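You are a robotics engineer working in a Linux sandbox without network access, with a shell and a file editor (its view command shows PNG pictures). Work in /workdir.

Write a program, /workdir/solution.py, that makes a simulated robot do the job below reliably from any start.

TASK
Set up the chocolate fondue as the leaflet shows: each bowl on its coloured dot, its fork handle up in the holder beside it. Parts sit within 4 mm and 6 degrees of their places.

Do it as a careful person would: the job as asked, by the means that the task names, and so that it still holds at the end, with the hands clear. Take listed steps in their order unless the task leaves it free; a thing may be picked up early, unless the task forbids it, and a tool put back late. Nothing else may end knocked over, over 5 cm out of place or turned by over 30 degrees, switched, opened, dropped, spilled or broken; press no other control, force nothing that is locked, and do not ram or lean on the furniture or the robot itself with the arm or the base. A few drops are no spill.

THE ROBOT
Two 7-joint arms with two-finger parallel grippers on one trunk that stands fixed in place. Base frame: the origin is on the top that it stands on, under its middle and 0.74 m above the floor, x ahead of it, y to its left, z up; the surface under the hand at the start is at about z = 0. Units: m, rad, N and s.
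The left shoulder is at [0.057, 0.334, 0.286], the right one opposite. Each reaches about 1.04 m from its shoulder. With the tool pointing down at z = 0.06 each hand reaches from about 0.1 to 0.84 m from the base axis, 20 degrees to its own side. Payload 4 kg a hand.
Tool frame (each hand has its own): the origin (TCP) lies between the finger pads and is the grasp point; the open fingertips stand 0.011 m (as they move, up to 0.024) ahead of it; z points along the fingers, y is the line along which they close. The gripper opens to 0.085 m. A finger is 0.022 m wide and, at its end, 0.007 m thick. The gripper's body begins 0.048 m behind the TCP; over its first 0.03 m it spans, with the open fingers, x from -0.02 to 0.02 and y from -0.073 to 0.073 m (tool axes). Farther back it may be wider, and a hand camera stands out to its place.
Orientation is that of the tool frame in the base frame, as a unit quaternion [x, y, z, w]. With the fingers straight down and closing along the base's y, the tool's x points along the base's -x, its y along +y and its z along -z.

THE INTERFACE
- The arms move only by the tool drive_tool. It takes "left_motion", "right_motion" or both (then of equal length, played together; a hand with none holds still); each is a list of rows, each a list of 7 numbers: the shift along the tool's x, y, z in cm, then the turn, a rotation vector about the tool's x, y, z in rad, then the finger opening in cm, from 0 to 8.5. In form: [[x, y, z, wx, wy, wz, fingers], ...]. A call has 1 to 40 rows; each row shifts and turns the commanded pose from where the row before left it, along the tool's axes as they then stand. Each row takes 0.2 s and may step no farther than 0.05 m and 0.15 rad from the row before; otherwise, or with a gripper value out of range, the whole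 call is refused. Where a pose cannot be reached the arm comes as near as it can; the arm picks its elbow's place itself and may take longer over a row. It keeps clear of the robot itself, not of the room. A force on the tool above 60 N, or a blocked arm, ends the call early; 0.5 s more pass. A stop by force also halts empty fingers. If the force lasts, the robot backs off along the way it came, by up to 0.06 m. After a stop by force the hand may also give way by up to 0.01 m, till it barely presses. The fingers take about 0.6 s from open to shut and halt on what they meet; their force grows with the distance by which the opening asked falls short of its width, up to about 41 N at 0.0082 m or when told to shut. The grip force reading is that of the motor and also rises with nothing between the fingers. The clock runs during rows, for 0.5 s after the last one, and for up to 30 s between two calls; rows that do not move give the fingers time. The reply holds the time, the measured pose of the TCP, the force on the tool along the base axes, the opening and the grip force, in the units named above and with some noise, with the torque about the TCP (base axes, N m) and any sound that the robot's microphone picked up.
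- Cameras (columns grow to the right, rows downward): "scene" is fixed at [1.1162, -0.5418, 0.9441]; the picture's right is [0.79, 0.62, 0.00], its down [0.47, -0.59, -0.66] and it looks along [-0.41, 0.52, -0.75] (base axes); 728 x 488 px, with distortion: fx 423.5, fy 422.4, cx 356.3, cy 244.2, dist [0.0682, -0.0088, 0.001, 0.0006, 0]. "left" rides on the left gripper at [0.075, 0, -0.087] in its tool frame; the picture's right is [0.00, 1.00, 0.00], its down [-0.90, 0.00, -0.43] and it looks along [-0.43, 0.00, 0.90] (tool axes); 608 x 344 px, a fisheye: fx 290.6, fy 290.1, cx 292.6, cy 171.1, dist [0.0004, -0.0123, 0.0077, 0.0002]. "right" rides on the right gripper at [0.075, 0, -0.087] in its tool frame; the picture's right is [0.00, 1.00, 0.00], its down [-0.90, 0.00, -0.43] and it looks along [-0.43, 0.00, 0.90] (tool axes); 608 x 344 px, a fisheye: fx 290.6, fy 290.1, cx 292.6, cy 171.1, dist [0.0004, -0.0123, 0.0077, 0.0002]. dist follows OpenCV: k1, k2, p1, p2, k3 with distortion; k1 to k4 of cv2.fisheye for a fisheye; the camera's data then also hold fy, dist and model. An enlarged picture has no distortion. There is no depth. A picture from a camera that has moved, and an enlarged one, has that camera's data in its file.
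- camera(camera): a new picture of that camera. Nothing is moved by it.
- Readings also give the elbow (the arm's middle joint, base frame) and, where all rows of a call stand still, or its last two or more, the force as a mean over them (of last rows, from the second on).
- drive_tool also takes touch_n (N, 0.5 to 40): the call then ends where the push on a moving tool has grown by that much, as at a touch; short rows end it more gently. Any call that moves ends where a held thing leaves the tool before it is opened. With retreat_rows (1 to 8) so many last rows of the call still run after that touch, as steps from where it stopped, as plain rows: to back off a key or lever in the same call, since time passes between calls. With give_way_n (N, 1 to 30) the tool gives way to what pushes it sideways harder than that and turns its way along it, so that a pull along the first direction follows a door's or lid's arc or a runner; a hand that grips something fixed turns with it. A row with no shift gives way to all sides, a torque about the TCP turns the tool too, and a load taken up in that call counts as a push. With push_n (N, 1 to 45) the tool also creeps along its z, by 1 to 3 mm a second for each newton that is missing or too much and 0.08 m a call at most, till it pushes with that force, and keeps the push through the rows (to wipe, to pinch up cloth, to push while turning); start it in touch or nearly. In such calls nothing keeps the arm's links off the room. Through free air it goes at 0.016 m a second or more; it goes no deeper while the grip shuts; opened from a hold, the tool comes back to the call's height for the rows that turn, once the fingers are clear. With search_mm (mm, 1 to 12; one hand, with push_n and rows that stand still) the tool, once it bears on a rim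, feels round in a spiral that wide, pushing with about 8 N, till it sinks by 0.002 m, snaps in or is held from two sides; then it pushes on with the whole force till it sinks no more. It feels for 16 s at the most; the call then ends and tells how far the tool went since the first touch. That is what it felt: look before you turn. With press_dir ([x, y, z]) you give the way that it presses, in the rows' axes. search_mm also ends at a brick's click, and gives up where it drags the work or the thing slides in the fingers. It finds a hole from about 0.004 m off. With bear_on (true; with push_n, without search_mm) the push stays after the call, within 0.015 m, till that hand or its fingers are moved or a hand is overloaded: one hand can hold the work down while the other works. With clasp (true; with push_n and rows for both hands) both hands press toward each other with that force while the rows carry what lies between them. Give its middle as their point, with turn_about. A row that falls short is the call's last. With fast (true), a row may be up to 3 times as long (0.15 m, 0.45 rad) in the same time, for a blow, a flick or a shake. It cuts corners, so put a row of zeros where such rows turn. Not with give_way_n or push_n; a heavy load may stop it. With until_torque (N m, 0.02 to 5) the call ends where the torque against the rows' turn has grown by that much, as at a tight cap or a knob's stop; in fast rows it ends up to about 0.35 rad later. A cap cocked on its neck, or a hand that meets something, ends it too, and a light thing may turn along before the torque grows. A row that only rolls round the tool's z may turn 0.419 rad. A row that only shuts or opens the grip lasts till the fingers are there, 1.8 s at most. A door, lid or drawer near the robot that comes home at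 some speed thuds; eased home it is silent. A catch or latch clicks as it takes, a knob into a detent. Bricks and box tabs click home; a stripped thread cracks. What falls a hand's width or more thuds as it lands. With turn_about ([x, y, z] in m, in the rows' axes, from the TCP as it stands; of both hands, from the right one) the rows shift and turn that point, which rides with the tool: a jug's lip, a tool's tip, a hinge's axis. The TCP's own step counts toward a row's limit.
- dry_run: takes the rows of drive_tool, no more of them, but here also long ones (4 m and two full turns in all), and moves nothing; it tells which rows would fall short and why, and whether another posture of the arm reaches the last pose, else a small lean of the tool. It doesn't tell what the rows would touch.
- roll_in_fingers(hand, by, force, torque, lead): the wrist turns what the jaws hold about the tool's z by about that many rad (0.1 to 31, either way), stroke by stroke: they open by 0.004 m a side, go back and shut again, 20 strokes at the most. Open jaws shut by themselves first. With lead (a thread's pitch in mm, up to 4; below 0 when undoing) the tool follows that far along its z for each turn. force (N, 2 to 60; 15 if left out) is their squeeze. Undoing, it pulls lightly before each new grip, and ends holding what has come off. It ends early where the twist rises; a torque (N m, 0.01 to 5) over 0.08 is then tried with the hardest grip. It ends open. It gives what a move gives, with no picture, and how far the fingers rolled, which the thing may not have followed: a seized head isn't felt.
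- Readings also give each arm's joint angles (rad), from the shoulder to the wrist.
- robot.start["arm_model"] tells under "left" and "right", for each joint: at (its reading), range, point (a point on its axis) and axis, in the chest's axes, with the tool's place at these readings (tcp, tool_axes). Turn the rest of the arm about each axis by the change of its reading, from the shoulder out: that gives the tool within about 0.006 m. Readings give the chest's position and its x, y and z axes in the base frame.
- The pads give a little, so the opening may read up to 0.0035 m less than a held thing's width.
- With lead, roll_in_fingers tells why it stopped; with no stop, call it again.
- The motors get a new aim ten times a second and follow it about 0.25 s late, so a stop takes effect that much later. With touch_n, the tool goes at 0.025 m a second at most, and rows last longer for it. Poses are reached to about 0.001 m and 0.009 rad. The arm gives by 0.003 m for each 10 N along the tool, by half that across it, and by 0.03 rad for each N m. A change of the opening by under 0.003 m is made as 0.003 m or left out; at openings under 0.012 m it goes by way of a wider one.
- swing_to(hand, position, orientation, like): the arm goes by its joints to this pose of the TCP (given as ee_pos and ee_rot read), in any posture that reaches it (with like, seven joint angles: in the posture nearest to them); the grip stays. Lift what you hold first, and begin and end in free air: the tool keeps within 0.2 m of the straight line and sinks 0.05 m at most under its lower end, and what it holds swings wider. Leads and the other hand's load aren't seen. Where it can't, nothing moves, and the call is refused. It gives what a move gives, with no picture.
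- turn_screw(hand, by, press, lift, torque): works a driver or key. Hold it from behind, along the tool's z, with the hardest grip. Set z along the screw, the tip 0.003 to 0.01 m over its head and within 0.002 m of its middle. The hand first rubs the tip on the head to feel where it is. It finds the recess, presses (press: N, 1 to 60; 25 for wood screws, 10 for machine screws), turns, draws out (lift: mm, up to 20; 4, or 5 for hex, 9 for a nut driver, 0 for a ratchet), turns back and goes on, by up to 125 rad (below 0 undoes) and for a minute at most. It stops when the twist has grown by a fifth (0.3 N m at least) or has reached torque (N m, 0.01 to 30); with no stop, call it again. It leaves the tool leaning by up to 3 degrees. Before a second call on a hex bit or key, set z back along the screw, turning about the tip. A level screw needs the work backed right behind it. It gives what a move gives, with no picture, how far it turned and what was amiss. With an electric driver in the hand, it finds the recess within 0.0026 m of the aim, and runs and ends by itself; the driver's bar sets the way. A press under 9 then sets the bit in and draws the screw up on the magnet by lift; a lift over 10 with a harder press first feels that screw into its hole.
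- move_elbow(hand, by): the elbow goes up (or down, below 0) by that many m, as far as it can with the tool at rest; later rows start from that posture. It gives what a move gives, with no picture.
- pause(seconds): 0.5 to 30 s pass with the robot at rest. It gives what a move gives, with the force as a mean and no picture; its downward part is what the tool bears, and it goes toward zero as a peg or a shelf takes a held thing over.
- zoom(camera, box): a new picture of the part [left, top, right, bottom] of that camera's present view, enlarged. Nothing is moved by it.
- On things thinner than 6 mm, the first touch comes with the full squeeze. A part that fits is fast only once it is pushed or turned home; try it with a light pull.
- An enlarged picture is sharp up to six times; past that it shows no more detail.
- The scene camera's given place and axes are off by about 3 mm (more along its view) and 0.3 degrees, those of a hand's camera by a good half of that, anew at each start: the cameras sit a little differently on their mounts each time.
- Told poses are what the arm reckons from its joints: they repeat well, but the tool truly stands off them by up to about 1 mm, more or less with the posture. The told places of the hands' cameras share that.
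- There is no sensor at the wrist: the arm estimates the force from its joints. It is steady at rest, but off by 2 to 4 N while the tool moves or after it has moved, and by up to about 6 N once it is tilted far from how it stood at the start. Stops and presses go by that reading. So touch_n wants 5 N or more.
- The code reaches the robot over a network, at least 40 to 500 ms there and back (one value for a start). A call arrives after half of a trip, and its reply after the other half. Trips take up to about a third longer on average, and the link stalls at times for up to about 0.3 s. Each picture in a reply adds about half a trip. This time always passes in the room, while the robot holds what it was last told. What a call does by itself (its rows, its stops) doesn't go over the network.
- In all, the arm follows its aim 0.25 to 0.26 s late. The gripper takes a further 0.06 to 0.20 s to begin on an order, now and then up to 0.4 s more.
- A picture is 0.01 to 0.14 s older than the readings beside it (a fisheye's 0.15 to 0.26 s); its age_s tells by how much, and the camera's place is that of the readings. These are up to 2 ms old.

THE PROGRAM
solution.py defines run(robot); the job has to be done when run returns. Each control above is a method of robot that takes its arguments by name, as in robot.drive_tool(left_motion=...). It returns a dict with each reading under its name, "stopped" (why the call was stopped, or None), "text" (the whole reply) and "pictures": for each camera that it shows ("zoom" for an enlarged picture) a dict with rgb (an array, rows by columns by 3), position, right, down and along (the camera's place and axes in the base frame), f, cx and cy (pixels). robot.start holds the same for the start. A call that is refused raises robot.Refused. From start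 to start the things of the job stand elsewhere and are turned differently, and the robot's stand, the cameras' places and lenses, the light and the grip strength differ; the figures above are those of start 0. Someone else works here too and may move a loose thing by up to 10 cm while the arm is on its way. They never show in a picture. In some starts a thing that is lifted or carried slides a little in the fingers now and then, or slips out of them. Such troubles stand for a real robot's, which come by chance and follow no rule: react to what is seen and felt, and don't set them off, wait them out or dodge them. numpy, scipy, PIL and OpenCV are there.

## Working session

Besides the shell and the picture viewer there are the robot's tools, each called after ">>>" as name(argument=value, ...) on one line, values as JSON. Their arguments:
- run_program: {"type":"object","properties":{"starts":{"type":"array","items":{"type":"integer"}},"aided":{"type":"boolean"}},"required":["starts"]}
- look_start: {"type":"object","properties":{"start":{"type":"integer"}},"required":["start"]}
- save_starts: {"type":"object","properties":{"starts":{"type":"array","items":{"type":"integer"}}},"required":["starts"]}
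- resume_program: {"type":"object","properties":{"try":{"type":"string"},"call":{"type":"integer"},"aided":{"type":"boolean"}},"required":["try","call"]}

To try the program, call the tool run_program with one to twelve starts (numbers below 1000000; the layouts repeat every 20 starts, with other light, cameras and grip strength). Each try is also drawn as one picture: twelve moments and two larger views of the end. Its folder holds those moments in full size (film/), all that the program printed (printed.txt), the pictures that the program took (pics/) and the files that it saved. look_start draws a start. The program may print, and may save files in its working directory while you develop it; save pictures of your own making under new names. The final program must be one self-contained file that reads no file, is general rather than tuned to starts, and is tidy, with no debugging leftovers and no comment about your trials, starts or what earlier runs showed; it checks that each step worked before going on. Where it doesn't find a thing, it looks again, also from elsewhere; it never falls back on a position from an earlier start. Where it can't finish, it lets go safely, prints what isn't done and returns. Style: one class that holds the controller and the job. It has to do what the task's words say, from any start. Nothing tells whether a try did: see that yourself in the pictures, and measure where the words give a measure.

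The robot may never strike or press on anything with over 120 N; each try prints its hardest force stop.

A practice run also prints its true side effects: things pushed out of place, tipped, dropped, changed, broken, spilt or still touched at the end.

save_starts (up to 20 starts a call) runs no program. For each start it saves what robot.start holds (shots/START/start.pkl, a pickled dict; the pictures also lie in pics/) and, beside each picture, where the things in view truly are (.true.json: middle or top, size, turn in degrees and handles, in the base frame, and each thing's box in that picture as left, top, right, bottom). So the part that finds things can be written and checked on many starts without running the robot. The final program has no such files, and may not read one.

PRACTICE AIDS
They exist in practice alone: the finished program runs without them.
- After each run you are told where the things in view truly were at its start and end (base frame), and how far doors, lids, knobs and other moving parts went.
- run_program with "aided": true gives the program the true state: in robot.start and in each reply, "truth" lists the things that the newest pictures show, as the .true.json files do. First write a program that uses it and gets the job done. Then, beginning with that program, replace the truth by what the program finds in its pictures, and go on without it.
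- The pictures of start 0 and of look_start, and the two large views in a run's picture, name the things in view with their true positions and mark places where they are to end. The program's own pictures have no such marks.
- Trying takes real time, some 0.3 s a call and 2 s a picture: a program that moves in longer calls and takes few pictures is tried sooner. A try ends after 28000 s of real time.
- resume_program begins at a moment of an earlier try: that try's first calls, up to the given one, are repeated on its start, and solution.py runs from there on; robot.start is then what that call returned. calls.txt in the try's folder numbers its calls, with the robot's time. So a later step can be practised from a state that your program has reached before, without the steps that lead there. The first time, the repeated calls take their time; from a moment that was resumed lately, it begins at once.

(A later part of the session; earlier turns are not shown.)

```bash
cd /workdir && ls && wc -l src/* && cat build.py && cat src/a_shapes.py
```

```text
build.py
pics
runs
scratch
shots
solution.py
src
src_024
src_026
start0
  245 src/a_shapes.py
  284 src/b_vision.py
  198 src/c_body.py
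   89 src/d_parts.py
  753 src/e_job.py
 1569 total
import sys
src=''.join(open(f'/workdir/src/{n}.py').read() for n in ['a_shapes','b_vision','c_body','d_parts','e_job'])
if len(sys.argv)>1: src+='\n\n'+open('/workdir/scratch/dev.py').read()+'\n'+'\n'.join(sys.argv[2:])+'\n'
open('/workdir/solution.py','w').write(src)
"""Set up the chocolate fondue in the leaflet's order: tealight, legs, ring, pot, bowls, forks.

Every thing is found by fitting its outline to the edges in a picture. The hand cameras are
calibrated on the board first. Each part is looked at before it is gripped, measured again in the
fingers above its place, lowered by touch, and checked after it is let go.
Poses are 4 x 4 matrices; lengths are in metres, except in the shape tables, which use millimetres.
"""
import itertools

import cv2
import numpy as np
from scipy.spatial import cKDTree
from scipy.spatial.transform import Rotation

MM = 0.001
HANDS = ("left", "right")
SIDE = {"left": 1.0, "right": -1.0}
OTHER = {"left": "right", "right": "left"}


# ---------------------------------------------------------------- rigid motions

def rigid(shift=(0, 0, 0), turn=(0, 0, 0)):
    """Pose(s) from a shift and a rotation vector."""
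    shift, turn = np.broadcast_arrays(np.asarray(shift, float), np.asarray(turn, float))
    pose = np.zeros(shift.shape[:-1] + (4, 4))
    axes = Rotation.from_rotvec(turn.reshape(-1, 3).copy()).as_matrix()
    pose[..., :3, :3] = axes.reshape(shift.shape + (3,))
    pose[..., :3, 3] = shift
    pose[..., 3, 3] = 1
    return pose


def axes_pose(origin, axes):
    """The pose with this origin and these x, y and z axes."""
    return rigid(origin, Rotation.from_matrix(np.transpose(axes)).as_rotvec())


def about(axis, angle):
    """Turn(s) about axis 0, 1 or 2."""
    return rigid(turn=np.multiply.outer(angle, np.eye(3)[axis]))


def along(axis, length):
    """Shift(s) along axis 0, 1 or 2."""
    return rigid(np.multiply.outer(length, np.eye(3)[axis]))


def invert(pose):
    back = np.zeros_like(pose)
    back[..., :3, :3] = np.swapaxes(pose[..., :3, :3], -1, -2)
    back[..., :3, 3] = -np.einsum("...ji,...j->...i", pose[..., :3, :3], pose[..., :3, 3])
    back[..., 3, 3] = 1
    return back


def apply(pose, points):
    return points @ np.swapaxes(pose[..., :3, :3], -1, -2) + pose[..., None, :3, 3]


def turn_of(pose):
    vectors = Rotation.from_matrix(pose[..., :3, :3].reshape(-1, 3, 3)).as_rotvec()
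    return vectors.reshape(pose.shape[:-2] + (3,))


def squared(pose):
    """A pose rid of the rounding errors that would otherwise grow with each refit."""
    return rigid(pose[..., :3, 3], turn_of(pose))


def length(vectors):
    return np.sqrt((vectors * vectors).sum(-1))


def heading(direction):
    """A direction laid flat, with length 1."""
    flat = direction * [1, 1, 0]
    return flat / (length(flat)[..., None] + 1e-12)


def apart(a, b):
    """Distance and angle between poses."""
    return length(a[..., :3, 3] - b[..., :3, 3]), length(turn_of(invert(a) @ b))


def refined(path):
    """A path of poses with each step cut in three."""
    steps = invert(path[:-1]) @ path[1:]
    third = rigid(steps[:, :3, 3] / 3, turn_of(steps) / 3)
    between = np.stack([path[:-1], path[:-1] @ third, path[:-1] @ third @ third], 1)
    return np.concatenate([between.reshape(-1, 4, 4), path[-1:]])


def wrap(angle):
    return (angle + np.pi) % (2 * np.pi) - np.pi


def pointing(origin, direction):
    """A pose at an origin with its z along a direction."""
    return rigid(origin, lean_of(direction, 1.0))


def lean_of(direction, sign=-1.0):
    """The shortest turn from the vertical (down or up, by the sign) to a direction."""
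    side = np.cross([0, 0, sign], direction)
    return side / (length(side) + 1e-12) * np.arctan2(length(side), sign * direction[2])


def cheapest(costs, most):
    """The flat indices of the lowest costs that aren't endless."""
    return np.argsort(costs, None)[:min(most, np.isfinite(costs).sum())]


def full_turn(count):
    return np.arange(count) * 2 * np.pi / count


DOWN = about(1, np.pi)


# ---------------------------------------------------------------- shapes
# A shape has its z along its axis and its origin in the middle of its foot. It consists of
#   edges:  rows of point, direction and the normals of the two faces that meet there,
#   walls:  rows of x, y, z, radius and side, for the outline of round walls,
#   spots:  rows of colour, points and weight: where a colour shows (or, below 0, does not),
#   tubes:  x, y, inner and outer radius, lower and upper z; and boxes: middle and half sizes.

def circle(r, z, count, x=0.0, y=0.0):
    angles = full_turn(count) + 0.05
    return np.stack([x + r * np.cos(angles), y + r * np.sin(angles), np.full(count, float(z))], 1)


def rim(r, z, count, x=0.0, y=0.0, face=1, wall=1):
    """A round edge between a face (1 up, -1 down, 0 hidden) and a wall (1 outer, -1 inner, 0 hidden)."""
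    out = circle(1, 0, count)
    return np.hstack([circle(r, z, count, x, y) * MM, np.cross([0, 0, 1], out),
                      np.tile([0, 0, face], (count, 1)), wall * out])


def border(half_x, half_y, z, count, x=0.0, y=0.0):
    """The four upper edges of a box."""
    rows = []
    for out, side in ((np.array([1, 0, 0]), np.array([0, 1, 0])), (np.array([0, 1, 0]), np.array([1, 0, 0]))):
        for sign in (-1, 1):
            for share in np.linspace(-0.88, 0.88, count):
                point = (sign * out + share * side) * [half_x, half_y, 0] + [x, y, z]
                rows.append([*point * MM, *side, 0, 0, 1, 0, 0, 0])
    return np.array(rows)


def wall(r, low, high, count, x=0.0, y=0.0):
    return np.array([[x * MM, y * MM, z * MM, r * MM, side]
                     for z in np.linspace(low, high, count) for side in (-1, 1)])


def rod(low, high, count, x=0.0, y=0.0):
    return np.array([[x, y, z] for z in np.linspace(low, high, count)])


def make_solid(tubes=(), boxes=()):
    tubes, boxes = (np.array(rows, float).reshape(-1, 6) * MM for rows in (tubes, boxes))
    x, y, _, r, low, high = tubes.T
    corners = np.vstack([boxes[:, :3] - boxes[:, 3:], boxes[:, :3] + boxes[:, 3:],
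                         np.stack([x - r, y - r, low], 1), np.stack([x + r, y + r, high], 1)])
    return dict(tubes=tubes, boxes=boxes, low=corners.min(0), high=corners.max(0))


def make_shape(edges, spots, walls=(), tubes=(), boxes=(), middle=0.0, round_=False):
    return dict(make_solid(tubes, boxes), edges=np.vstack(edges), walls=np.vstack([np.zeros((0, 5)), *walls]),
                spots=[(colour, np.array(points) * MM, weight) for colour, points, weight in spots],
                middle=middle * MM, round=round_)


BOARD_TOP = 18
DOTS = {"green": (-40, -112), "red": (40, -112), "yellow": (-40, 112), "blue": (40, 112)}
HOLDERS = {colour: (76 * np.sign(x), 70 * np.sign(y)) for colour, (x, y) in DOTS.items()}
SOCKETS = [(55.4 * np.cos(a), 55.4 * np.sin(a)) for a in full_turn(3) + np.pi]
LEG_CUPS = [(77.5, y) for y in (12, 59, 106)]

BOARD = make_shape(
    edges=[rim(23, 24, 24), rim(20.2, 22.5, 16, wall=0), border(94.75, 149.75, 15.5, 8)]
    + [rim(r, z, 20, *at, wall=0) for at in DOTS.values() for r, z in ((12, 18), (26, 23))]
    + [rim(r, z, 14, *at, wall=0) for at in SOCKETS for r, z in ((9.5, 34), (6.4, 32.5))]
    + [rim(r, z, 14, *at, wall=0) for at in HOLDERS.values() for r, z in ((8, 63), (4.9, 61.4))],
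    walls=[wall(7.9, 28, 56, 4, *at) for at in HOLDERS.values()],
    spots=[(colour, circle(6, 18, 3, *at), 0.25) for colour, at in DOTS.items()],
    tubes=[(0, 0, 19.5, 23, 0, 24)] + [(*at, 22.5, 26, 0, 23) for at in DOTS.values()]
    + [(*at, 6.4, 9.5, 0, 34) for at in SOCKETS] + [(*at, 5, 8, 0, 63) for at in HOLDERS.values()],
    boxes=[(0, 0, 9, 95, 150, 9)], middle=18)


def tray_shape(edges, tubes=(), boxes=()):
    rims = [(s * 110, 0, 7, 2.5, 135, 8) for s in (-1, 1)] + [(0, s * 132.5, 7, 112.5, 2.5, 8) for s in (-1, 1)]
    floor = [(x, y, 5) for x in (-95, -30, 30, 95) for y in (-120, -40, 40, 120)]
    around = [(x, y, 0) for x in (-130, 130) for y in (-100, 0, 100)]
    return make_shape(edges=[border(112.5, 135, 12, 12), border(108.5, 131, 14, 12), *edges], tubes=tubes,
                      spots=[("wood", floor, 1), ("wood", around, -0.5)],
                      boxes=[(0, 0, 0, 112.5, 135, 5), *rims, *boxes], middle=13)


POT_TRAY = tray_shape([rim(10, 25, 10, *at) for at in LEG_CUPS], tubes=[(*at, 6.8, 10, 0, 25) for at in LEG_CUPS])
FORK_TRAY = tray_shape([border(4, 56, 20, 10, x, -65)[:20] for x in (-30, 52)],
                       boxes=[(x, -65, 12, 4, 56, 12) for x in (-30, 52)])

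TEALIGHT = make_shape(
    edges=[rim(18.1, 14.1, 40, wall=0), rim(19.2, 14.1, 40), rim(19, 0, 16, face=-1)],
    spots=[("pink", circle(13, 14, 8), 1), ("pink", circle(26, 14, 8), -0.7)],
    tubes=[(0, 0, 0, 19, 0, 15)], middle=10, round_=True)

LEG = make_shape(
    edges=[rim(6, 74.8, 20), rim(4, 85.6, 14), rim(6, 1, 24, face=-1)],
    walls=[wall(6, 4, 73, 24), wall(4, 78, 85, 4)],
    spots=[("black", rod(25, 68, 7), 1), ("black", rod(82, 86, 2), -0.2),
           ("black", np.vstack([circle(16, z, 4) for z in (40, 60)]), -0.6)],
    tubes=[(0, 0, 0, 6, 0, 75), (0, 0, 0, 4, 75, 87)], middle=50, round_=True)

RING = make_shape(
    edges=[rim(48.5, 9, 48), rim(42.5, 9, 48, wall=0), rim(48.5, 0, 36, face=0), rim(42.5, 0, 36, face=0, wall=-1)]
    + [rim(7.85, 9, 18, *at) for at in SOCKETS] + [rim(4.85, 8, 10, *at, wall=0) for at in SOCKETS],
    spots=[("black", circle(45.3, 7, 12), 0.7), ("black", circle(33, 7, 6), -0.7),
           ("black", np.vstack([circle(5.5, 7, 3, *at) for at in SOCKETS]), 0.3)],
    tubes=[(0, 0, 42.3, 48.3, 0, 9)] + [(*at, 4.6, 7.7, 0, 9) for at in SOCKETS], middle=7)

POT = make_shape(
    edges=[rim(46.85, 60.4, 56), rim(42.8, 60.4, 56, wall=0), rim(46.9, 28.4, 32, face=-1)],
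    walls=[wall(46.9, 32, 57, 5)],
    spots=[("cream", circle(45, 61, 10), 0.6), ("cream", circle(36, 52, 6), 0.4)],
    tubes=[(0, 0, 43, 47, 28, 61), (0, 0, 0, 41, 0, 30)], middle=50, round_=True)


def bowl_shape(colour):
    return make_shape(
        edges=[rim(27.8, 34.4, 48), rim(24.8, 34.4, 48, wall=0), rim(26.9, 11.9, 28, face=-1)],
        walls=[wall(27.6, 18, 32, 4)],
        spots=[(colour, circle(26, 34, 10), 1), (colour, circle(40, 30, 8), -0.5)],
        tubes=[(0, 0, 0, 28, 0, 35)], middle=28, round_=True)


def fork_shape(colour):
    return make_shape(
        edges=[rim(4, 97.6, 20, face=-1), rim(4.4, 170.4, 20)],
        walls=[wall(6, 104, 166, 16), wall(1.7, 33, 93, 18)],
        spots=[(colour, rod(100, 167, 8), 1), (colour, np.vstack([rod(84, 90, 2), rod(178, 184, 2)]), -0.5),
               (colour, np.vstack([circle(15, z, 4) for z in (115, 150)]), -0.4)],
        tubes=[(0, 0, 0, 6, 96, 171), (0, 0, 0, 1.8, 30, 96), (0, 0, 0, 3.7, 0, 31)], middle=130, round_=True)
```

```bash
cd /workdir && cat src/b_vision.py
```

```text
# ---------------------------------------------------------------- pictures

EDGE_BINS = 10
EDGE_ANGLE_WEIGHT = 3.0
# Hue (degrees), its width, and the least strength of each colour, in log ratios to the grey table.
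HUES = {"red": (3, 15, 0.55), "pink": (25, 16, 0.25), "green": (-143, 30, 0.25), "blue": (125, 30, 0.25),
        "yellow": (-82, 12, 0.7), "wood": (-58, 16, 0.3), "cream": (-58, 35, 0.06)}


def pixels(view, points):
    """Where points, given in the camera's axes, show in its picture."""
    x, y, z = points[..., 0], points[..., 1], np.maximum(points[..., 2], 0.005)
    k = view.get("dist")
    if view.get("model") == "fisheye":
        r = np.hypot(x, y) + 1e-12
        t = np.arctan2(r, z)
        scale = t * np.polyval([*k[::-1], 1], t * t) / r
        u, v = x * scale, y * scale
    else:
        u, v = x / z, y / z
        if k is not None:
            r2 = np.minimum(u * u + v * v, 2.0)
            scale = 1 + r2 * (k[0] + r2 * (k[1] + r2 * k[4]))
            u, v = (u * scale + 2 * k[2] * u * v + k[3] * (r2 + 2 * u * u),
                    v * scale + 2 * k[3] * u * v + k[2] * (r2 + 2 * v * v))
    return np.stack([view["cx"] + view["f"] * u, view["cy"] + view.get("fy", view["f"]) * v], -1)


def told_pose(picture):
    return axes_pose(picture["position"], [picture["right"], picture["down"], picture["along"]])


def colour_ratios(rgb):
    smooth = cv2.GaussianBlur(rgb.astype(np.float32), (0, 0), 1.0) + 4
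    return np.log(smooth[..., 0] / smooth[..., 1]), np.log(smooth[..., 2] / smooth[..., 1]), smooth.mean(-1)


def colour_cast(rgb):
    red, blue, light = colour_ratios(rgb)
    grey = (abs(red) < 0.2) & (abs(blue) < 0.25) & (light > 70) & (light < 235)
    return (np.median(red[grey]), np.median(blue[grey])) if grey.mean() > 0.03 else (0.04, -0.07)


def likeness(view, colour):
    """For each pixel, how much it looks like the colour, from 0 to 1."""
    maps = view["maps"]
    if "ratios" not in maps:
        maps["ratios"] = colour_ratios(view["rgb"])
    if colour not in maps:
        red, blue, light = maps["ratios"]
        red, blue = red - view["cast"][0], blue - view["cast"][1]
        strength = np.hypot(red, blue)
        usual = np.median(light[view["free"]])
        if colour == "black":
            like = np.clip((0.95 - light / usual) / 0.4, 0, 1) * np.clip((0.5 - strength) / 0.25, 0, 1)
        else:
            hue, width, least = HUES[colour]
            off = (np.degrees(np.arctan2(blue, red)) - hue + 180) % 360 - 180
            like = np.exp(-0.5 * (off / width) ** 4) * np.clip(2.5 * strength / least - 1.5, 0, 1)
            if colour == "cream":
                like *= np.clip((0.55 - strength) / 0.2, 0, 1) * np.clip(2.5 * light / usual - 1.5, 0, 1)
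        maps[colour] = like.astype(np.float32)
    return maps[colour]


def edge_key(places, angles):
    return np.concatenate([places, EDGE_ANGLE_WEIGHT * np.stack([np.cos(2 * angles), np.sin(2 * angles)], -1)], -1)


def edges_of(view):
    """The picture's edges: a search tree of their places and directions, and distance maps by direction."""
    maps = view["maps"]
    if "edges" not in maps:
        smooth = cv2.GaussianBlur(view["rgb"].astype(np.float32), (0, 0), view["blur"])
        gx, gy = cv2.Scharr(smooth, -1, 1, 0) / 32, cv2.Scharr(smooth, -1, 0, 1) / 32
        xx, xy, yy = (gx * gx).sum(-1), (gx * gy).sum(-1), (gy * gy).sum(-1)
        size = np.sqrt(np.hypot(xx - yy, 2 * xy))
        angle = 0.5 * np.arctan2(2 * xy, xx - yy)
        least = np.maximum(0.016 * (smooth.mean(-1) + 25), 2.6 * np.median(size))
        rows, cols = np.indices(size.shape, dtype=np.float32)
        ahead, behind = (cv2.remap(size, cols + s * np.cos(angle), rows + s * np.sin(angle), cv2.INTER_LINEAR,
                                   borderMode=cv2.BORDER_REPLICATE) for s in (1, -1))
        crest = (size > ahead) & (size >= behind) & (size > least) & view["free"]
        _, labels, stats, _ = cv2.connectedComponentsWithStats(crest.astype(np.uint8))
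        crest &= stats[labels, cv2.CC_STAT_AREA] >= 7
        crest[0, 0] = True
        nudge = 0.5 * (ahead - behind)[crest] / np.maximum((2 * size - ahead - behind)[crest], 1e-6)
        found = angle[crest]
        places = np.stack([cols[crest] + nudge * np.cos(found), rows[crest] + nudge * np.sin(found)], 1)
        distances = []
        for middle in np.arange(EDGE_BINS) * np.pi / EDGE_BINS:
            alike = crest & (abs(np.cos(angle - middle)) > np.cos(0.36))
            distances.append(cv2.distanceTransform((~alike).astype(np.uint8), cv2.DIST_L2, 3))
        maps["edges"] = cKDTree(edge_key(places, found)), np.array(distances)
    return maps["edges"]


def cells(view, places):
    """Row and column of picture places, and whether they are in the picture and not behind the own hand."""
    height, width = view["free"].shape
    cols, rows = np.rint(np.clip(places, -5, 5000)).astype(int).T
    inside = (cols > 1) & (cols < width - 2) & (rows > 1) & (rows < height - 2)
    rows, cols = (rows * inside).T, (cols * inside).T
    return rows, cols, inside.T & view["free"][rows, cols]


def outline(shape, view, relative):
    """The outline of a shape at poses in the camera's axes.

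    Gives its points, their places, normal directions and metres per pixel, and which face the camera.
    """
    eye = invert(relative)[:, None, :3, 3]
    edges, walls = shape["edges"], shape["walls"]
    sight = eye - edges[:, :3]
    facing = np.maximum((sight * edges[:, 6:9]).sum(-1), (sight * edges[:, 9:]).sum(-1)) > 0
    off = eye[..., :2] - walls[:, :2]
    share = walls[:, 3] / np.maximum(length(off), 1e-6)
    bearing = np.arctan2(off[..., 1], off[..., 0]) + walls[:, 4] * np.arccos(np.minimum(share, 1))
    sides = walls[:, :3] + walls[:, 3:4] * np.stack([np.cos(bearing), np.sin(bearing), 0 * bearing], -1)
    points = np.concatenate([np.broadcast_to(edges[:, :3], sight.shape), sides], 1)
    ways = np.vstack([edges[:, 3:6], np.tile([0, 0, 1.0], (len(walls), 1))])
    seen = apply(relative, points)
    places = pixels(view, seen)
    way = pixels(view, apply(relative, points + 0.3 * MM * ways)) - places
    angles = np.arctan2(way[..., 0], -way[..., 1])
    return points, places, angles, np.maximum(seen[..., 2], 0.02) / view["f"], np.hstack([facing, share < 0.9])


def paint_score(shape, view, poses):
    """How well the colours in the picture agree with the shape at each pose."""
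    relative = invert(view["pose"]) @ poses
    score = 0.0
    for colour, points, weight in shape["spots"]:
        rows, cols, visible = cells(view, pixels(view, apply(relative, points)))
        shown = np.maximum(visible.sum(1), 0.5 * len(points))
        score = score + weight * (likeness(view, colour)[rows, cols] * visible).sum(1) / shown
    return score


def edge_score(shape, view, poses, slack=0.0):
    """The share of the shape's outline in view that lies on edges of the picture, and the share in view."""
    _, places, angles, scale, facing = outline(shape, view, invert(view["pose"]) @ poses)
    rows, cols, visible = cells(view, places)
    visible &= facing & view.get("in_sight", True)
    bins = np.rint(angles * EDGE_BINS / np.pi).astype(int) % EDGE_BINS
    off = edges_of(view)[1][bins, rows, cols] / np.maximum(max(slack, 0.3 * MM) / scale, 1.5)
    count = visible.sum(1)
    on_edge = (np.exp(-0.5 * off * off) * visible).sum(1)
    return on_edge / np.maximum(count, 0.3 * facing.sum(1) + 1), count / (facing.sum(1) + 1)


def moved(base, pivot, change):
    return pivot @ rigid(change[..., :3], change[..., 3:6]) @ invert(pivot) @ base


def settle(shape, views, base, pivot, change, spread, reach):
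    """Draw the shape onto the nearest edges, from several starts at once.

    A change is a shift and a turn in the pivot's axes; six more numbers move the camera on its
    mount. The spread tells how large each of them is expected to be, with 0 for those that are fixed.
    """
    free = np.flatnonzero(spread)
    probes = np.vstack([np.zeros(len(spread)), 1e-5 * np.eye(len(spread))[free]])
    change = change.copy()
    for gate in np.r_[np.geomspace(max(reach, 0.4 * MM), 0.3 * MM, 8), [0.3 * MM] * 3]:
        trials = change + probes[:, None]
        poses = moved(base, pivot, trials)
        mount = rigid(trials[..., 6:9], trials[..., 9:]) if len(spread) > 6 else np.eye(4)
        matrix = np.tile(np.diag(spread[free] ** -2.0), (len(change), 1, 1))
        pull = -change[:, free] / spread[free] ** 2
        for view in views:
            relative = invert(view["pose"] @ mount) @ poses
            points, places, angles, scale, facing = outline(shape, view, relative[0])
            tree = edges_of(view)[0]
            nearest = tree.data[tree.query(edge_key(np.clip(places, -999, 4999), angles))[1]]
            normal = np.stack([np.cos(angles), np.sin(angles)], -1) * scale[..., None]
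            off = ((nearest[..., :2] - places) * normal).sum(-1)
            width = np.maximum(gate, 1.1 * scale)
            alike = length(nearest[..., 2:] - edge_key(places, angles)[..., 2:]) < EDGE_ANGLE_WEIGHT
            near = length(nearest[..., :2] - places) * scale < 2.5 * width
            visible = cells(view, places)[2] & facing & view.get("in_sight", True)
            weight = (visible & alike & near) / (1 + (2 * off / width) ** 2) ** 2
            weight = weight / (0.5 * width) ** 2 * 20 / len(points[0])
            slope = ((pixels(view, apply(relative[1:], points)) - places) * normal).sum(-1) / 1e-5
            matrix += np.einsum("ikp,kp,jkp->kij", slope, weight, slope)
            pull += np.einsum("ikp,kp->ki", slope, weight * off)
        change[:, free] += np.linalg.solve(matrix, pull[..., None])[..., 0]
    return change


def rate(shape, views, poses, slack=0.0):
    """Edge agreement, colour agreement and share in view of poses, over several pictures."""
    edge, shown = np.array([edge_score(shape, view, poses, slack) for view in views]).transpose(1, 0, 2)
    paint = np.array([paint_score(shape, view, poses) for view in views])
    weight = (shown + 1e-3) / (shown + 1e-3).sum(0)
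    return (edge * weight).sum(0), (paint * weight).sum(0), shown.max(0)


def middle_of(shape, pose):
    return pose[..., :3, 3] + shape["middle"] * pose[..., :3, 2]


def leeway(shape, pose, level, height, tilt, heading):
    """The spread of a resting thing's pose in its own axes."""
    upward = pose[2, :3] ** 2
    turns = (tilt + (heading - tilt) * upward) * [1, 1, not shape["round"]]
    return np.r_[level + (height - level) * upward, turns]


def fit(shape, views, guess, spread, pivot=None):
    """The pose near a guess that agrees best with the pictures: a coarse round, then a fine one about the best."""
    spread, guess = np.asarray(spread, float), squared(guess)
    pivot = guess @ along(2, shape["middle"]) if pivot is None else squared(pivot)
    random, best = np.random.default_rng(0), np.zeros(6)
    for size in (spread, np.minimum(spread, [0.002] * 3 + [0.04] * 3)):
        reach = max(0.3 * size[:3].max(), 0.015 * size[3:].max(), 0.7 * MM)
        tries = 4000 if reach > 2 * MM else 600
        changes = random.normal(size=(tries, 6)) * size * np.where(np.arange(tries) < tries / 3, 0.35, 1)[:, None]
        changes = best + changes
        edge, paint, _ = rate(shape, views, moved(guess, pivot, changes), 0.6 * reach)
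        starts = np.vstack([best, changes[np.argsort(-edge - 0.4 * paint)[:13]]])
        changes = np.vstack([best, settle(shape, views, guess, pivot, starts, spread, reach)])
        edge, paint, shown = rate(shape, views, moved(guess, pivot, changes))
        score = edge + 0.4 * paint - 0.003 * ((changes / np.maximum(spread, 1e-9)) ** 2).sum(1)
        top = 1 + np.argmax(score[1:])
        best = changes[top]
    return dict(pose=moved(guess, pivot, best), edge=edge[top], paint=paint[top], shown=shown[top], score=score[top])


def is_seen(find):
    return find["edge"] > 0.55 and find["paint"] > 0.3 and find["shown"] > 0.3


def scan(shape, view, rest, turns, point, half=0.22):
    """Search around a point for a shape in a resting pose, turned any of some ways; likely poses, best first."""
    step = float(np.clip(0.06 * (shape["high"] - shape["low"])[:2].min(), 4 * MM, 10 * MM))
    ticks = np.arange(-half, half + step / 2, step)
    grid = np.stack(np.meshgrid(point[0] + ticks, point[1] + ticks, [0.0]), -1).reshape(-1, 3)
    centre = middle_of(shape, rest)
    rest = rigid([-centre[0], -centre[1], 0]) @ rest
    grid = grid[cells(view, pixels(view, apply(invert(view["pose"]), grid + [0, 0, centre[2]])))[2]]
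    pool, paints = [], []
    for turned in about(2, turns) @ rest:
        poses = np.tile(turned, (len(grid), 1, 1))
        poses[:, :3, 3] += grid
        paint = paint_score(shape, view, poses)
        keep = np.argsort(-paint)[:3000 // len(turns) + 40]
        pool.append(poses[keep[paint[keep] > 0.15]])
        paints.append(paint[keep[paint[keep] > 0.15]])
    pool, paints = np.concatenate(pool), np.concatenate(paints)
    if not len(pool):
        return []
    pool = pool[np.argsort(-edge_score(shape, view, pool, 0.6 * step)[0] - 0.6 * paints)]
    starts = distinct(shape, pool[:600], 1.9 * step, 40)
    pivots = rigid(middle_of(shape, starts))
    spread = np.array([0.01, 0.01, 0.002, 0.003, 0.003, 0.1])
    poses = moved(starts, pivots, settle(shape, [view], starts, pivots, np.zeros((len(starts), 6)), spread, step))
    edge, paint, _ = rate(shape, [view], poses)
    order = np.argsort(-edge - 0.4 * paint)
    order = order[(edge[order] > 0.3) & (paint[order] > 0.15)]
    return distinct(shape, poses[order], 0.02, 4, any_turn=True)


def distinct(shape, poses, gap, most, any_turn=False):
    """The first poses of a ranking that differ from all before them."""
    kept = []
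    while len(poses) and len(kept) < most:
        kept.append(poses[0])
        far = length(middle_of(shape, poses) - middle_of(shape, poses[0])) > gap
        poses = poses[far | ((apart(poses, poses[0])[1] > 0.3) & (not any_turn))]
    return np.array(kept)


def fit_mount(views, boards):
    """The board's pose and the camera's error on its mount, from the board's pose in each of several pictures."""
    rows = [np.c_[np.eye(3), -view["pose"][:3, :3]] for view in views] + [np.eye(6)[2:3], 0.1 * np.eye(6)[3:]]
    values = [board[:3, 3] for board in boards] + [[0.0], np.zeros(3)]
    centre, shift = np.linalg.lstsq(np.vstack(rows), np.concatenate(values), rcond=None)[0].reshape(2, 3)
    level = rigid([*centre[:2], 0], [0, 0, np.arctan2(*np.mean(boards, 0)[1::-1, 0])])
    spread = np.array([0.003, 0.003, 0.0005, 0.002, 0.002, 0.01] + [0.002] * 3 + [0.004] * 3)
    change = settle(BOARD, views, level, level, np.r_[np.zeros(6), shift, np.zeros(3)][None], spread, 0.0015)[0]
    return moved(level, level, change), rigid(change[6:9], change[9:])
```

```bash
cd /workdir && cat src/c_body.py src/d_parts.py
```

```text
# ---------------------------------------------------------------- the robot's body

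def fingertip(width):
    """How far the fingertips stand ahead of the TCP at an opening."""
    return 0.024 - 0.013 * (max(width - 0.01, 0) / 0.075) ** 2


def hand_blocks(width):
    """Corner points of the pieces of the gripper that its own camera sees, in the tool's axes."""
    half, tip = width / 2 / MM, fingertip(width) / MM
    joint = (58 + 0.2 * half, -62 - 0.5 * half)
    pieces = [(11.5, [(half, tip), (half + 7.5, tip), (half, tip - 39), (half + 7.5, tip - 39)]),
              (8.0, [(half + 7, tip - 6), (half + 15, tip - 6), (half + 7, tip - 39), (half + 15, tip - 39)]),
              (15.0, [(half + 3, tip - 37), (half + 34, tip - 37), (half + 34, tip - 55), (half + 3, tip - 52)]),
              (20.0, [(half + 1.5, tip - 40), (half + 14, tip - 37), (20, -76), (7, -76)]),
              (15.0, [(half + 17, tip - 46), (half + 34, tip - 42), (joint[0] + 9, joint[1]), (joint[0] - 12, joint[1])]),
              (16.0, [(0, -47), (24, -47), (42, -75), (0, -75)])]
    return [np.array([[x, side * y, z] for x in (-deep, deep) for y, z in corners]) * MM
            for deep, corners in pieces for side in (-1, 1)]


def hand_mask(view, width, mount):
    """Which pixels of a hand camera's picture the gripper leaves free."""
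    hidden = np.zeros(view["rgb"].shape[:2], np.uint8)
    for block in hand_blocks(width):
        corners = np.clip(pixels(view, apply(invert(mount), block)), -3000, 3000).astype(np.int32)
        cv2.fillConvexPoly(hidden, cv2.convexHull(corners), 1)
    return cv2.dilate(hidden, np.ones((5, 5), np.uint8)) == 0


def hand_boxes(width):
    """The gripper as boxes in the tool's axes, in millimetres."""
    half, tip = width / 2 / MM, fingertip(width) / MM
    joint = -74 - 0.5 * half
    fingers = [(half + 3.6, tip - 19.5, 11, 3.6, 19.5), (half + 10.5, tip - 23, 8, 3.7, 16),
               (half + 18.5, tip - 46, 15, 15.5, 9), (50 + 0.25 * half, (joint + tip - 44) / 2, 16, 16, (tip - 44 - joint) / 2)]
    return np.array([(0, side * y, z, *sizes) for y, z, *sizes in fingers for side in (-1, 1)]
                    + [(0, 0, -66, 20, 40, 18), (0, 0, -108, 36, 40, 30), (-42, 0, -98, 12, 19, 19),
                       (66, 0, -96, 32, 22, 16), (20, 0, -150, 59, 42, 13)], float)


def box_balls(boxes):
    """Balls (centre and radius) that fill boxes."""
    balls = []
    for centre, half in zip(boxes[:, :3], boxes[:, 3:]):
        r = half.min()
        ticks = [np.linspace(r - h, h - r, int(np.ceil(1.3 * (h - r) / r)) + 1) for h in half]
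        for places, radius in ((ticks, r), ([(0.15 * r - h, h - 0.15 * r) for h in half], 0.15 * r)):
            points = centre + np.stack(np.meshgrid(*places), -1).reshape(-1, 3)
            balls.append(np.c_[points, np.full(len(points), radius)])
    return np.vstack(balls)


def hand_balls(width):
    """Balls that fill the gripper and the wrist behind it."""
    return np.vstack([box_balls(hand_boxes(width)), np.c_[rod(-205, -325, 5), np.full(5, 45)]]) * MM


def tube_balls(tubes):
    """Balls that line the outside of tubes."""
    balls = []
    for x, y, _, outer, low, high in tubes:
        r = min(outer, (high - low) / 2, 8 * MM)
        for z in np.linspace(low + r, high - r, int(np.ceil((high - low - 2 * r) / max(1.5 * r, 6 * MM))) + 1):
            points = circle(outer - r, z, int(4 * (outer - r) / r) + 1, x, y)
            balls.append(np.c_[points, np.full(len(points), r)])
    return np.vstack(balls)


def gaps(solids, points, most=0.07):
    """The distance of points from the nearest of the solids, each a shape and its pose; below 0 inside."""
    flat = points.reshape(-1, 3)
    least = np.full(len(flat), most)
    for solid, pose in solids:
        local = apply(invert(pose), flat)
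        near = np.flatnonzero(((local > solid["low"] - most) & (local < solid["high"] + most)).all(1))
        local = local[near]
        beyond = [abs(local - box[:3]) - box[3:] for box in solid["boxes"]]
        for x, y, inner, outer, low, high in solid["tubes"]:
            r = np.hypot(local[:, 0] - x, local[:, 1] - y)
            beyond.append(np.stack([np.maximum(r - outer, inner - r) if inner else r - outer,
                                    np.maximum(local[:, 2] - high, low - local[:, 2])], 1))
        for out in beyond:
            least[near] = np.minimum(least[near], length(np.maximum(out, 0)) + np.minimum(out.max(1), 0))
    return least.reshape(points.shape[:-1])


def make_arm(model, chest):
    """An arm's joints in the base frame, each as a twist, from the robot's own model."""
    points, axes = apply(chest, np.array(model["point"])), np.array(model["axis"]) @ chest[:3, :3].T
    axes /= length(axes)[:, None]
    twists = np.zeros((7, 4, 4))
    twists[:, :3, :3] = np.cross(np.eye(3), axes[:, None])
    twists[:, :3, 3] = np.cross(points, axes)
    return dict(at=np.array(model["at"]), limits=np.array(model["range"]), points=points, axes=axes, twists=twists,
                tool=chest @ axes_pose(model["tcp"], model["tool_axes"]))


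def forward(arm, angles):
    """The tool's pose and the joints' points and axes, for rows of joint angles."""
    turns = (angles - arm["at"])[..., None, None]
    steps = np.eye(4) + np.sin(turns) * arm["twists"] + (1 - np.cos(turns)) * (arm["twists"] @ arm["twists"])
    for joint in range(1, 7):
        steps[:, joint] = steps[:, joint - 1] @ steps[:, joint]
    points = np.einsum("njab,jb->nja", steps[..., :3, :3], arm["points"]) + steps[..., :3, 3]
    return steps[:, 6] @ arm["tool"], points, np.einsum("njab,jb->nja", steps[..., :3, :3], arm["axes"])


def approach(arm, angles, pose):
    """One step of rows of joint angles toward a tool pose, by the least change; and how far off they were."""
    tool, points, axes = forward(arm, angles)
    slopes = np.concatenate([np.cross(axes, tool[:, None, :3, 3] - points), 0.3 * axes], 2)
    miss = np.c_[pose[..., :3, 3] - tool[:, :3, 3], 0.3 * turn_of(pose @ invert(tool))]
    step = (slopes @ np.linalg.solve(slopes.transpose(0, 2, 1) @ slopes + 1e-5 * np.eye(6), miss[..., None]))[..., 0]
    return angles + step * 0.5 / np.maximum(length(step), 0.5)[:, None], length(miss)


def follow(arm, angles, path, spare=0.1):
    """The joint angles along a path of tool poses; None if the arm cannot follow with so much to spare."""
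    angles, trail = np.array([angles], float), []
    least = min(slack(arm, angles)[0] - 0.02, spare)
    for pose in path:
        for _ in range(3):
            angles, miss = approach(arm, angles, pose)
        if miss[0] > 2 * MM or slack(arm, angles)[0] < least:
            return None
        trail.append(angles[0])
    return np.array(trail)


def postures(arm, pose):
    """The easiest joint angles that reach a tool pose, for each of the wrist's two ways."""
    angles = np.array([[0, 0.8, elbow, 1.5, twist, bend, roll] for elbow in (-0.5, 0.5) for twist in (-1.3, 0, 1.3)
                       for bend in (-1.3, 1.3) for roll in (-1.8, 0, 1.8)])
    for _ in range(18):
        angles, miss = approach(arm, wrap(angles), pose)
    angles = angles[(miss < MM) & (slack(arm, angles) > 0.1) & (angles[:, 1] > 0) & (strain(angles) < 1)]
    angles = angles[np.argsort(strain(angles))]
    return angles[np.sort(np.unique(angles[:, 5] > 0, return_index=True)[1])]


def strain(angles):
    """Over 1 where the elbow has dropped far to a side, or the wrist is near an end of its travel."""
    return (abs(angles[..., [2, 4, 5, 6]]) / [1.15, 2.3, 1.85, 2.75]).max(-1)


def slack(arm, angles):
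    """How far joint angles are from the nearest limit; a straight elbow counts as one."""
    room = np.minimum(angles - arm["limits"][:, 0], arm["limits"][:, 1] - angles).min(1)
    return np.minimum(room, angles[:, 3] - 0.2)


def links(arm, angles):
    """The arm's corners from its foot to the gripper, and points along it from the middle of the upper arm on."""
    tool, points, _ = forward(arm, angles)
    points[:, 0, 2], points[:, 6] = 0, tool[:, :3, 3] - 0.18 * tool[:, :3, 2]
    corners, shares = points[:, [0, 1, 2, 3, 5, 6]], np.linspace(0, 1, 7)[:, None, None, None]
    return corners, np.concatenate(corners[:, 2:-1] * (1 - shares) + corners[:, 3:] * shares, 1)


def drawn_back(poses):
    """Where a tool goes after letting go: back along its fingers if it is level, else up."""
    level = poses[..., 2:3, 2:3] > -0.5
    return np.where(level, poses @ along(2, -0.03), along(2, 0.045) @ poses)


def eased(size):
    """The shares of a way, so many rows long, that are done after each row, with a gentle start and end."""
    rows = np.arange(int(np.ceil(size + 1.8)) if size > 0.3 else 1)
    steps = np.minimum(0.3 + 0.5 * np.minimum(rows, rows[::-1]), 1)
    return np.cumsum(steps) / steps.sum()


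def stretch(a, b, pace, long_way=False):
    """Tool poses, one a row, straight from a to b; the tool may spin the long way round."""
    leans = [lean_of(pose[:3, 2]) for pose in (a, b)]
    first, last = (turn_of(rigid(turn=-lean) @ pose @ DOWN)[2] for lean, pose in zip(leans, (a, b)))
    spin = wrap(last - first)
    spin -= 2 * np.pi * np.sign(spin) * long_way
    shift = b[:3, 3] - a[:3, 3]
    shares = eased(max(length(shift) / pace, (abs(spin) + length(leans[1] - leans[0])) / min(0.14, 5 * pace)))[:, None]
    leaned = rigid(a[:3, 3] + shares * shift, leans[0] + shares * (leans[1] - leans[0]))
    return leaned @ about(2, first + shares[:, 0] * spin) @ DOWN


def sweep(arm, angles, posture, pace):
    """Tool poses, one a row, that lead the joints to a posture; the wrist turns over only while it isn't twisted."""
    knots = [angles, posture]
    if angles[5] * posture[5] < 0:
        middle = angles + (posture - angles) * angles[5] / (angles[5] - posture[5])
        knots[1:1] = [np.r_[middle[:4], 0, np.clip(end[5], -0.4, 0.4), middle[6]] for end in knots]
    trail = np.vstack([np.linspace(a, b, 30) for a, b in zip(knots, knots[1:])])
    poses = forward(arm, trail)[0]
    distances, turns = apart(poses[:-1], poses[1:])
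    done = np.r_[0, np.cumsum(np.maximum(distances / pace, turns / 0.13) + 1e-6)]
    return forward(arm, np.stack([np.interp(eased(done[-1]) * done[-1], done, joint) for joint in trail.T], 1))[0]


# ---------------------------------------------------------------- the parts and their places

def grip(height, ahead, lean=0.0, offset=0.0, bearing=0.0, flip=0.0):
    """A tool pose in a part's axes; the pads touch at a height and offset, so many mm ahead of the TCP."""
    touch = about(2, bearing) @ rigid([0, offset * MM, height * MM]) @ about(2, flip)
    return touch @ DOWN @ about(1, lean) @ along(2, -ahead * MM)


def lying_grip(height, past, lean, width, **more):
    """A grip on a lying part, with the fingertips so many mm below its axis."""
    slant = abs(np.pi / 2 - abs(lean))
    return grip(height, fingertip(width * MM) / MM - (past - 11 * np.sin(slant)) / np.cos(slant), lean, **more)


def make_part(shape, place, depth, width, opening, grips, squeeze=0, turns=24, needs=()):
    """A part with its place on the board, how deep it goes in there, and its grips, each with a cost."""
    return dict(shape=shape, place=rigid(np.multiply(place, MM)), depth=depth * MM, width=width * MM,
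                opening=opening * MM, squeeze=squeeze * MM, turns=about(2, full_turn(turns)), needs=needs,
                grips=np.array([pose for pose, _ in grips]), costs=np.array([cost for _, cost in grips]),
                balls=tube_balls(shape["tubes"]))


def make_parts():
    """The parts in the leaflet's order."""
    slants, flips = (-0.8, 0.8), (0, np.pi)
    parts = {"tealight": make_part(
        TEALIGHT, (0, 0, BOARD_TOP), 6, 37.5, 52, squeeze=32, grips=[(grip(12, 18.5), 0)]
        + [(grip(12, 20, lean), 1) for lean in (-0.17, 0.17)] + [(lying_grip(13, 4, lean, 38), 4) for lean in slants])}
    legs = ["leg 1", "leg 2", "leg 3"]
    for name, at in zip(legs, SOCKETS):
        parts[name] = make_part(
            LEG, (*at, BOARD_TOP), 16, 12, 26, grips=[(grip(62, 11, lean), 3 * abs(lean)) for lean in (0, -0.17, 0.17, -0.35)]
            + [(lying_grip(62, 5, lean, 12), 4 + lean) for lean in slants])
    parts["ring"] = make_part(
        RING, (0, 0, 93), 12, 7.3, 26, turns=3, needs=legs, grips=[
            (grip(5, 20.5, lean, 44.6, np.radians(bearing - 90), flip), 6 * abs(lean) + abs(bearing) / 50)
            for bearing in (-22.5, -7.5, 7.5, 22.5) for flip in flips for lean in (0, -0.1, 0.1)])
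    parts["pot"] = make_part(
        POT, (0, 0, 74), 28, 9, 28, needs=["ring"],
        grips=[(grip(50, 12, lean, 44, 0, flip), 8 * abs(lean)) for flip in flips for lean in (0, -0.17, 0.17)]
        + [(lying_grip(54, 10, lean, 9, offset=44, flip=flip), 4) for lean in slants for flip in flips])
    for colour, at in DOTS.items():
        parts[colour + " bowl"] = make_part(
            bowl_shape(colour), (*at, BOARD_TOP), 5, 56, 68, squeeze=49,
            grips=[(grip(24, 9, lean), 2 * abs(lean)) for lean in (0, -0.17, 0.17, -0.35)]
            + [(lying_grip(24, 9, lean, 56), 4) for lean in slants])
    for colour, at in HOLDERS.items():
        parts[colour + " fork"] = make_part(
            fork_shape(colour), (*at, BOARD_TOP), 45, 11.7, 18, turns=48,
            grips=[(lying_grip(height, 5.5, np.pi / 2 - slant, 12), 2 * abs(slant - 0.07) + (158 - height) / 40)
                   for height in (158, 135, 115) for slant in (-0.12, 0, 0.12)])
    return parts


PARTS = make_parts()
FORKS = [colour + " fork" for colour in HOLDERS]
SHAPES = {"board": BOARD, "pot tray": POT_TRAY, "fork tray": FORK_TRAY,
          **{name: part["shape"] for name, part in PARTS.items()}}
KITS = {"right": ["pot tray", *list(PARTS)[:6]], "left": ["fork tray", *list(PARTS)[6:]]}

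# A fork has play in its holder. Left alone, it leans by 7 degrees toward a flat side of its head, with its
# foot against the opposite wall. Eased over to that wall, it stays upright.
FORK_FACING = -0.26     # the flat side's heading, from that of the fingers that took the fork from its rests
FORK_LEANING = 17 * MM  # how far the handle stands from the holder's axis when it leans
FORK_UPRIGHT = 4 * MM   # and how far to the other side it is eased


def fork_moves(goals, foot):
    """From tool poses that hold a fork upright: where it is let go leaning, and where the push begins and ends."""
    ahead = heading(goals[..., :3, 2])
    leaning = rigid(foot + 1.5 * MM * ahead, 0.087 * np.cross(ahead, [0, 0, 1])) @ rigid(-foot) @ goals
    square = rigid(foot, [0, 0, FORK_FACING]) @ rigid(-foot) @ goals
    square[..., 2, 3] = foot[2] + 155 * MM
    facing = heading(square[..., :3, 2])
    return leaning, *(rigid((shift - 11.5 * MM) * facing) @ square for shift in (-FORK_LEANING - 7 * MM, FORK_UPRIGHT))


# Room that is kept free. The trays and the board stand in a row; its axes are the board's, with x away from the robot.
# The leaflet leans back behind the board, and other people's things lie at the table's ends.
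TALLEST = 272
TABLE = make_solid(boxes=[(0, 0, -200, 2000, 2000, 200)])
LEAFLET = make_solid(boxes=[(-168, 0, -60, 168, 330, 60)])
LEAFLET_PLACE = rigid([-0.11, 0, 0], [0, np.radians(54), 0])
CLUTTER = make_solid(boxes=[(-365, 0, 0, 57, 330, TALLEST)]
                     + [(0, side * 850, 0, 600, 300, 70) for side in (-1, 1)]
                     + [(-340, side * 830, 0, 260, 300, TALLEST) for side in (-1, 1)])
POLE = make_solid([(0, 0, 0, 25, 0, 1000), (0, 0, 0, 70, 0, 140)])
```

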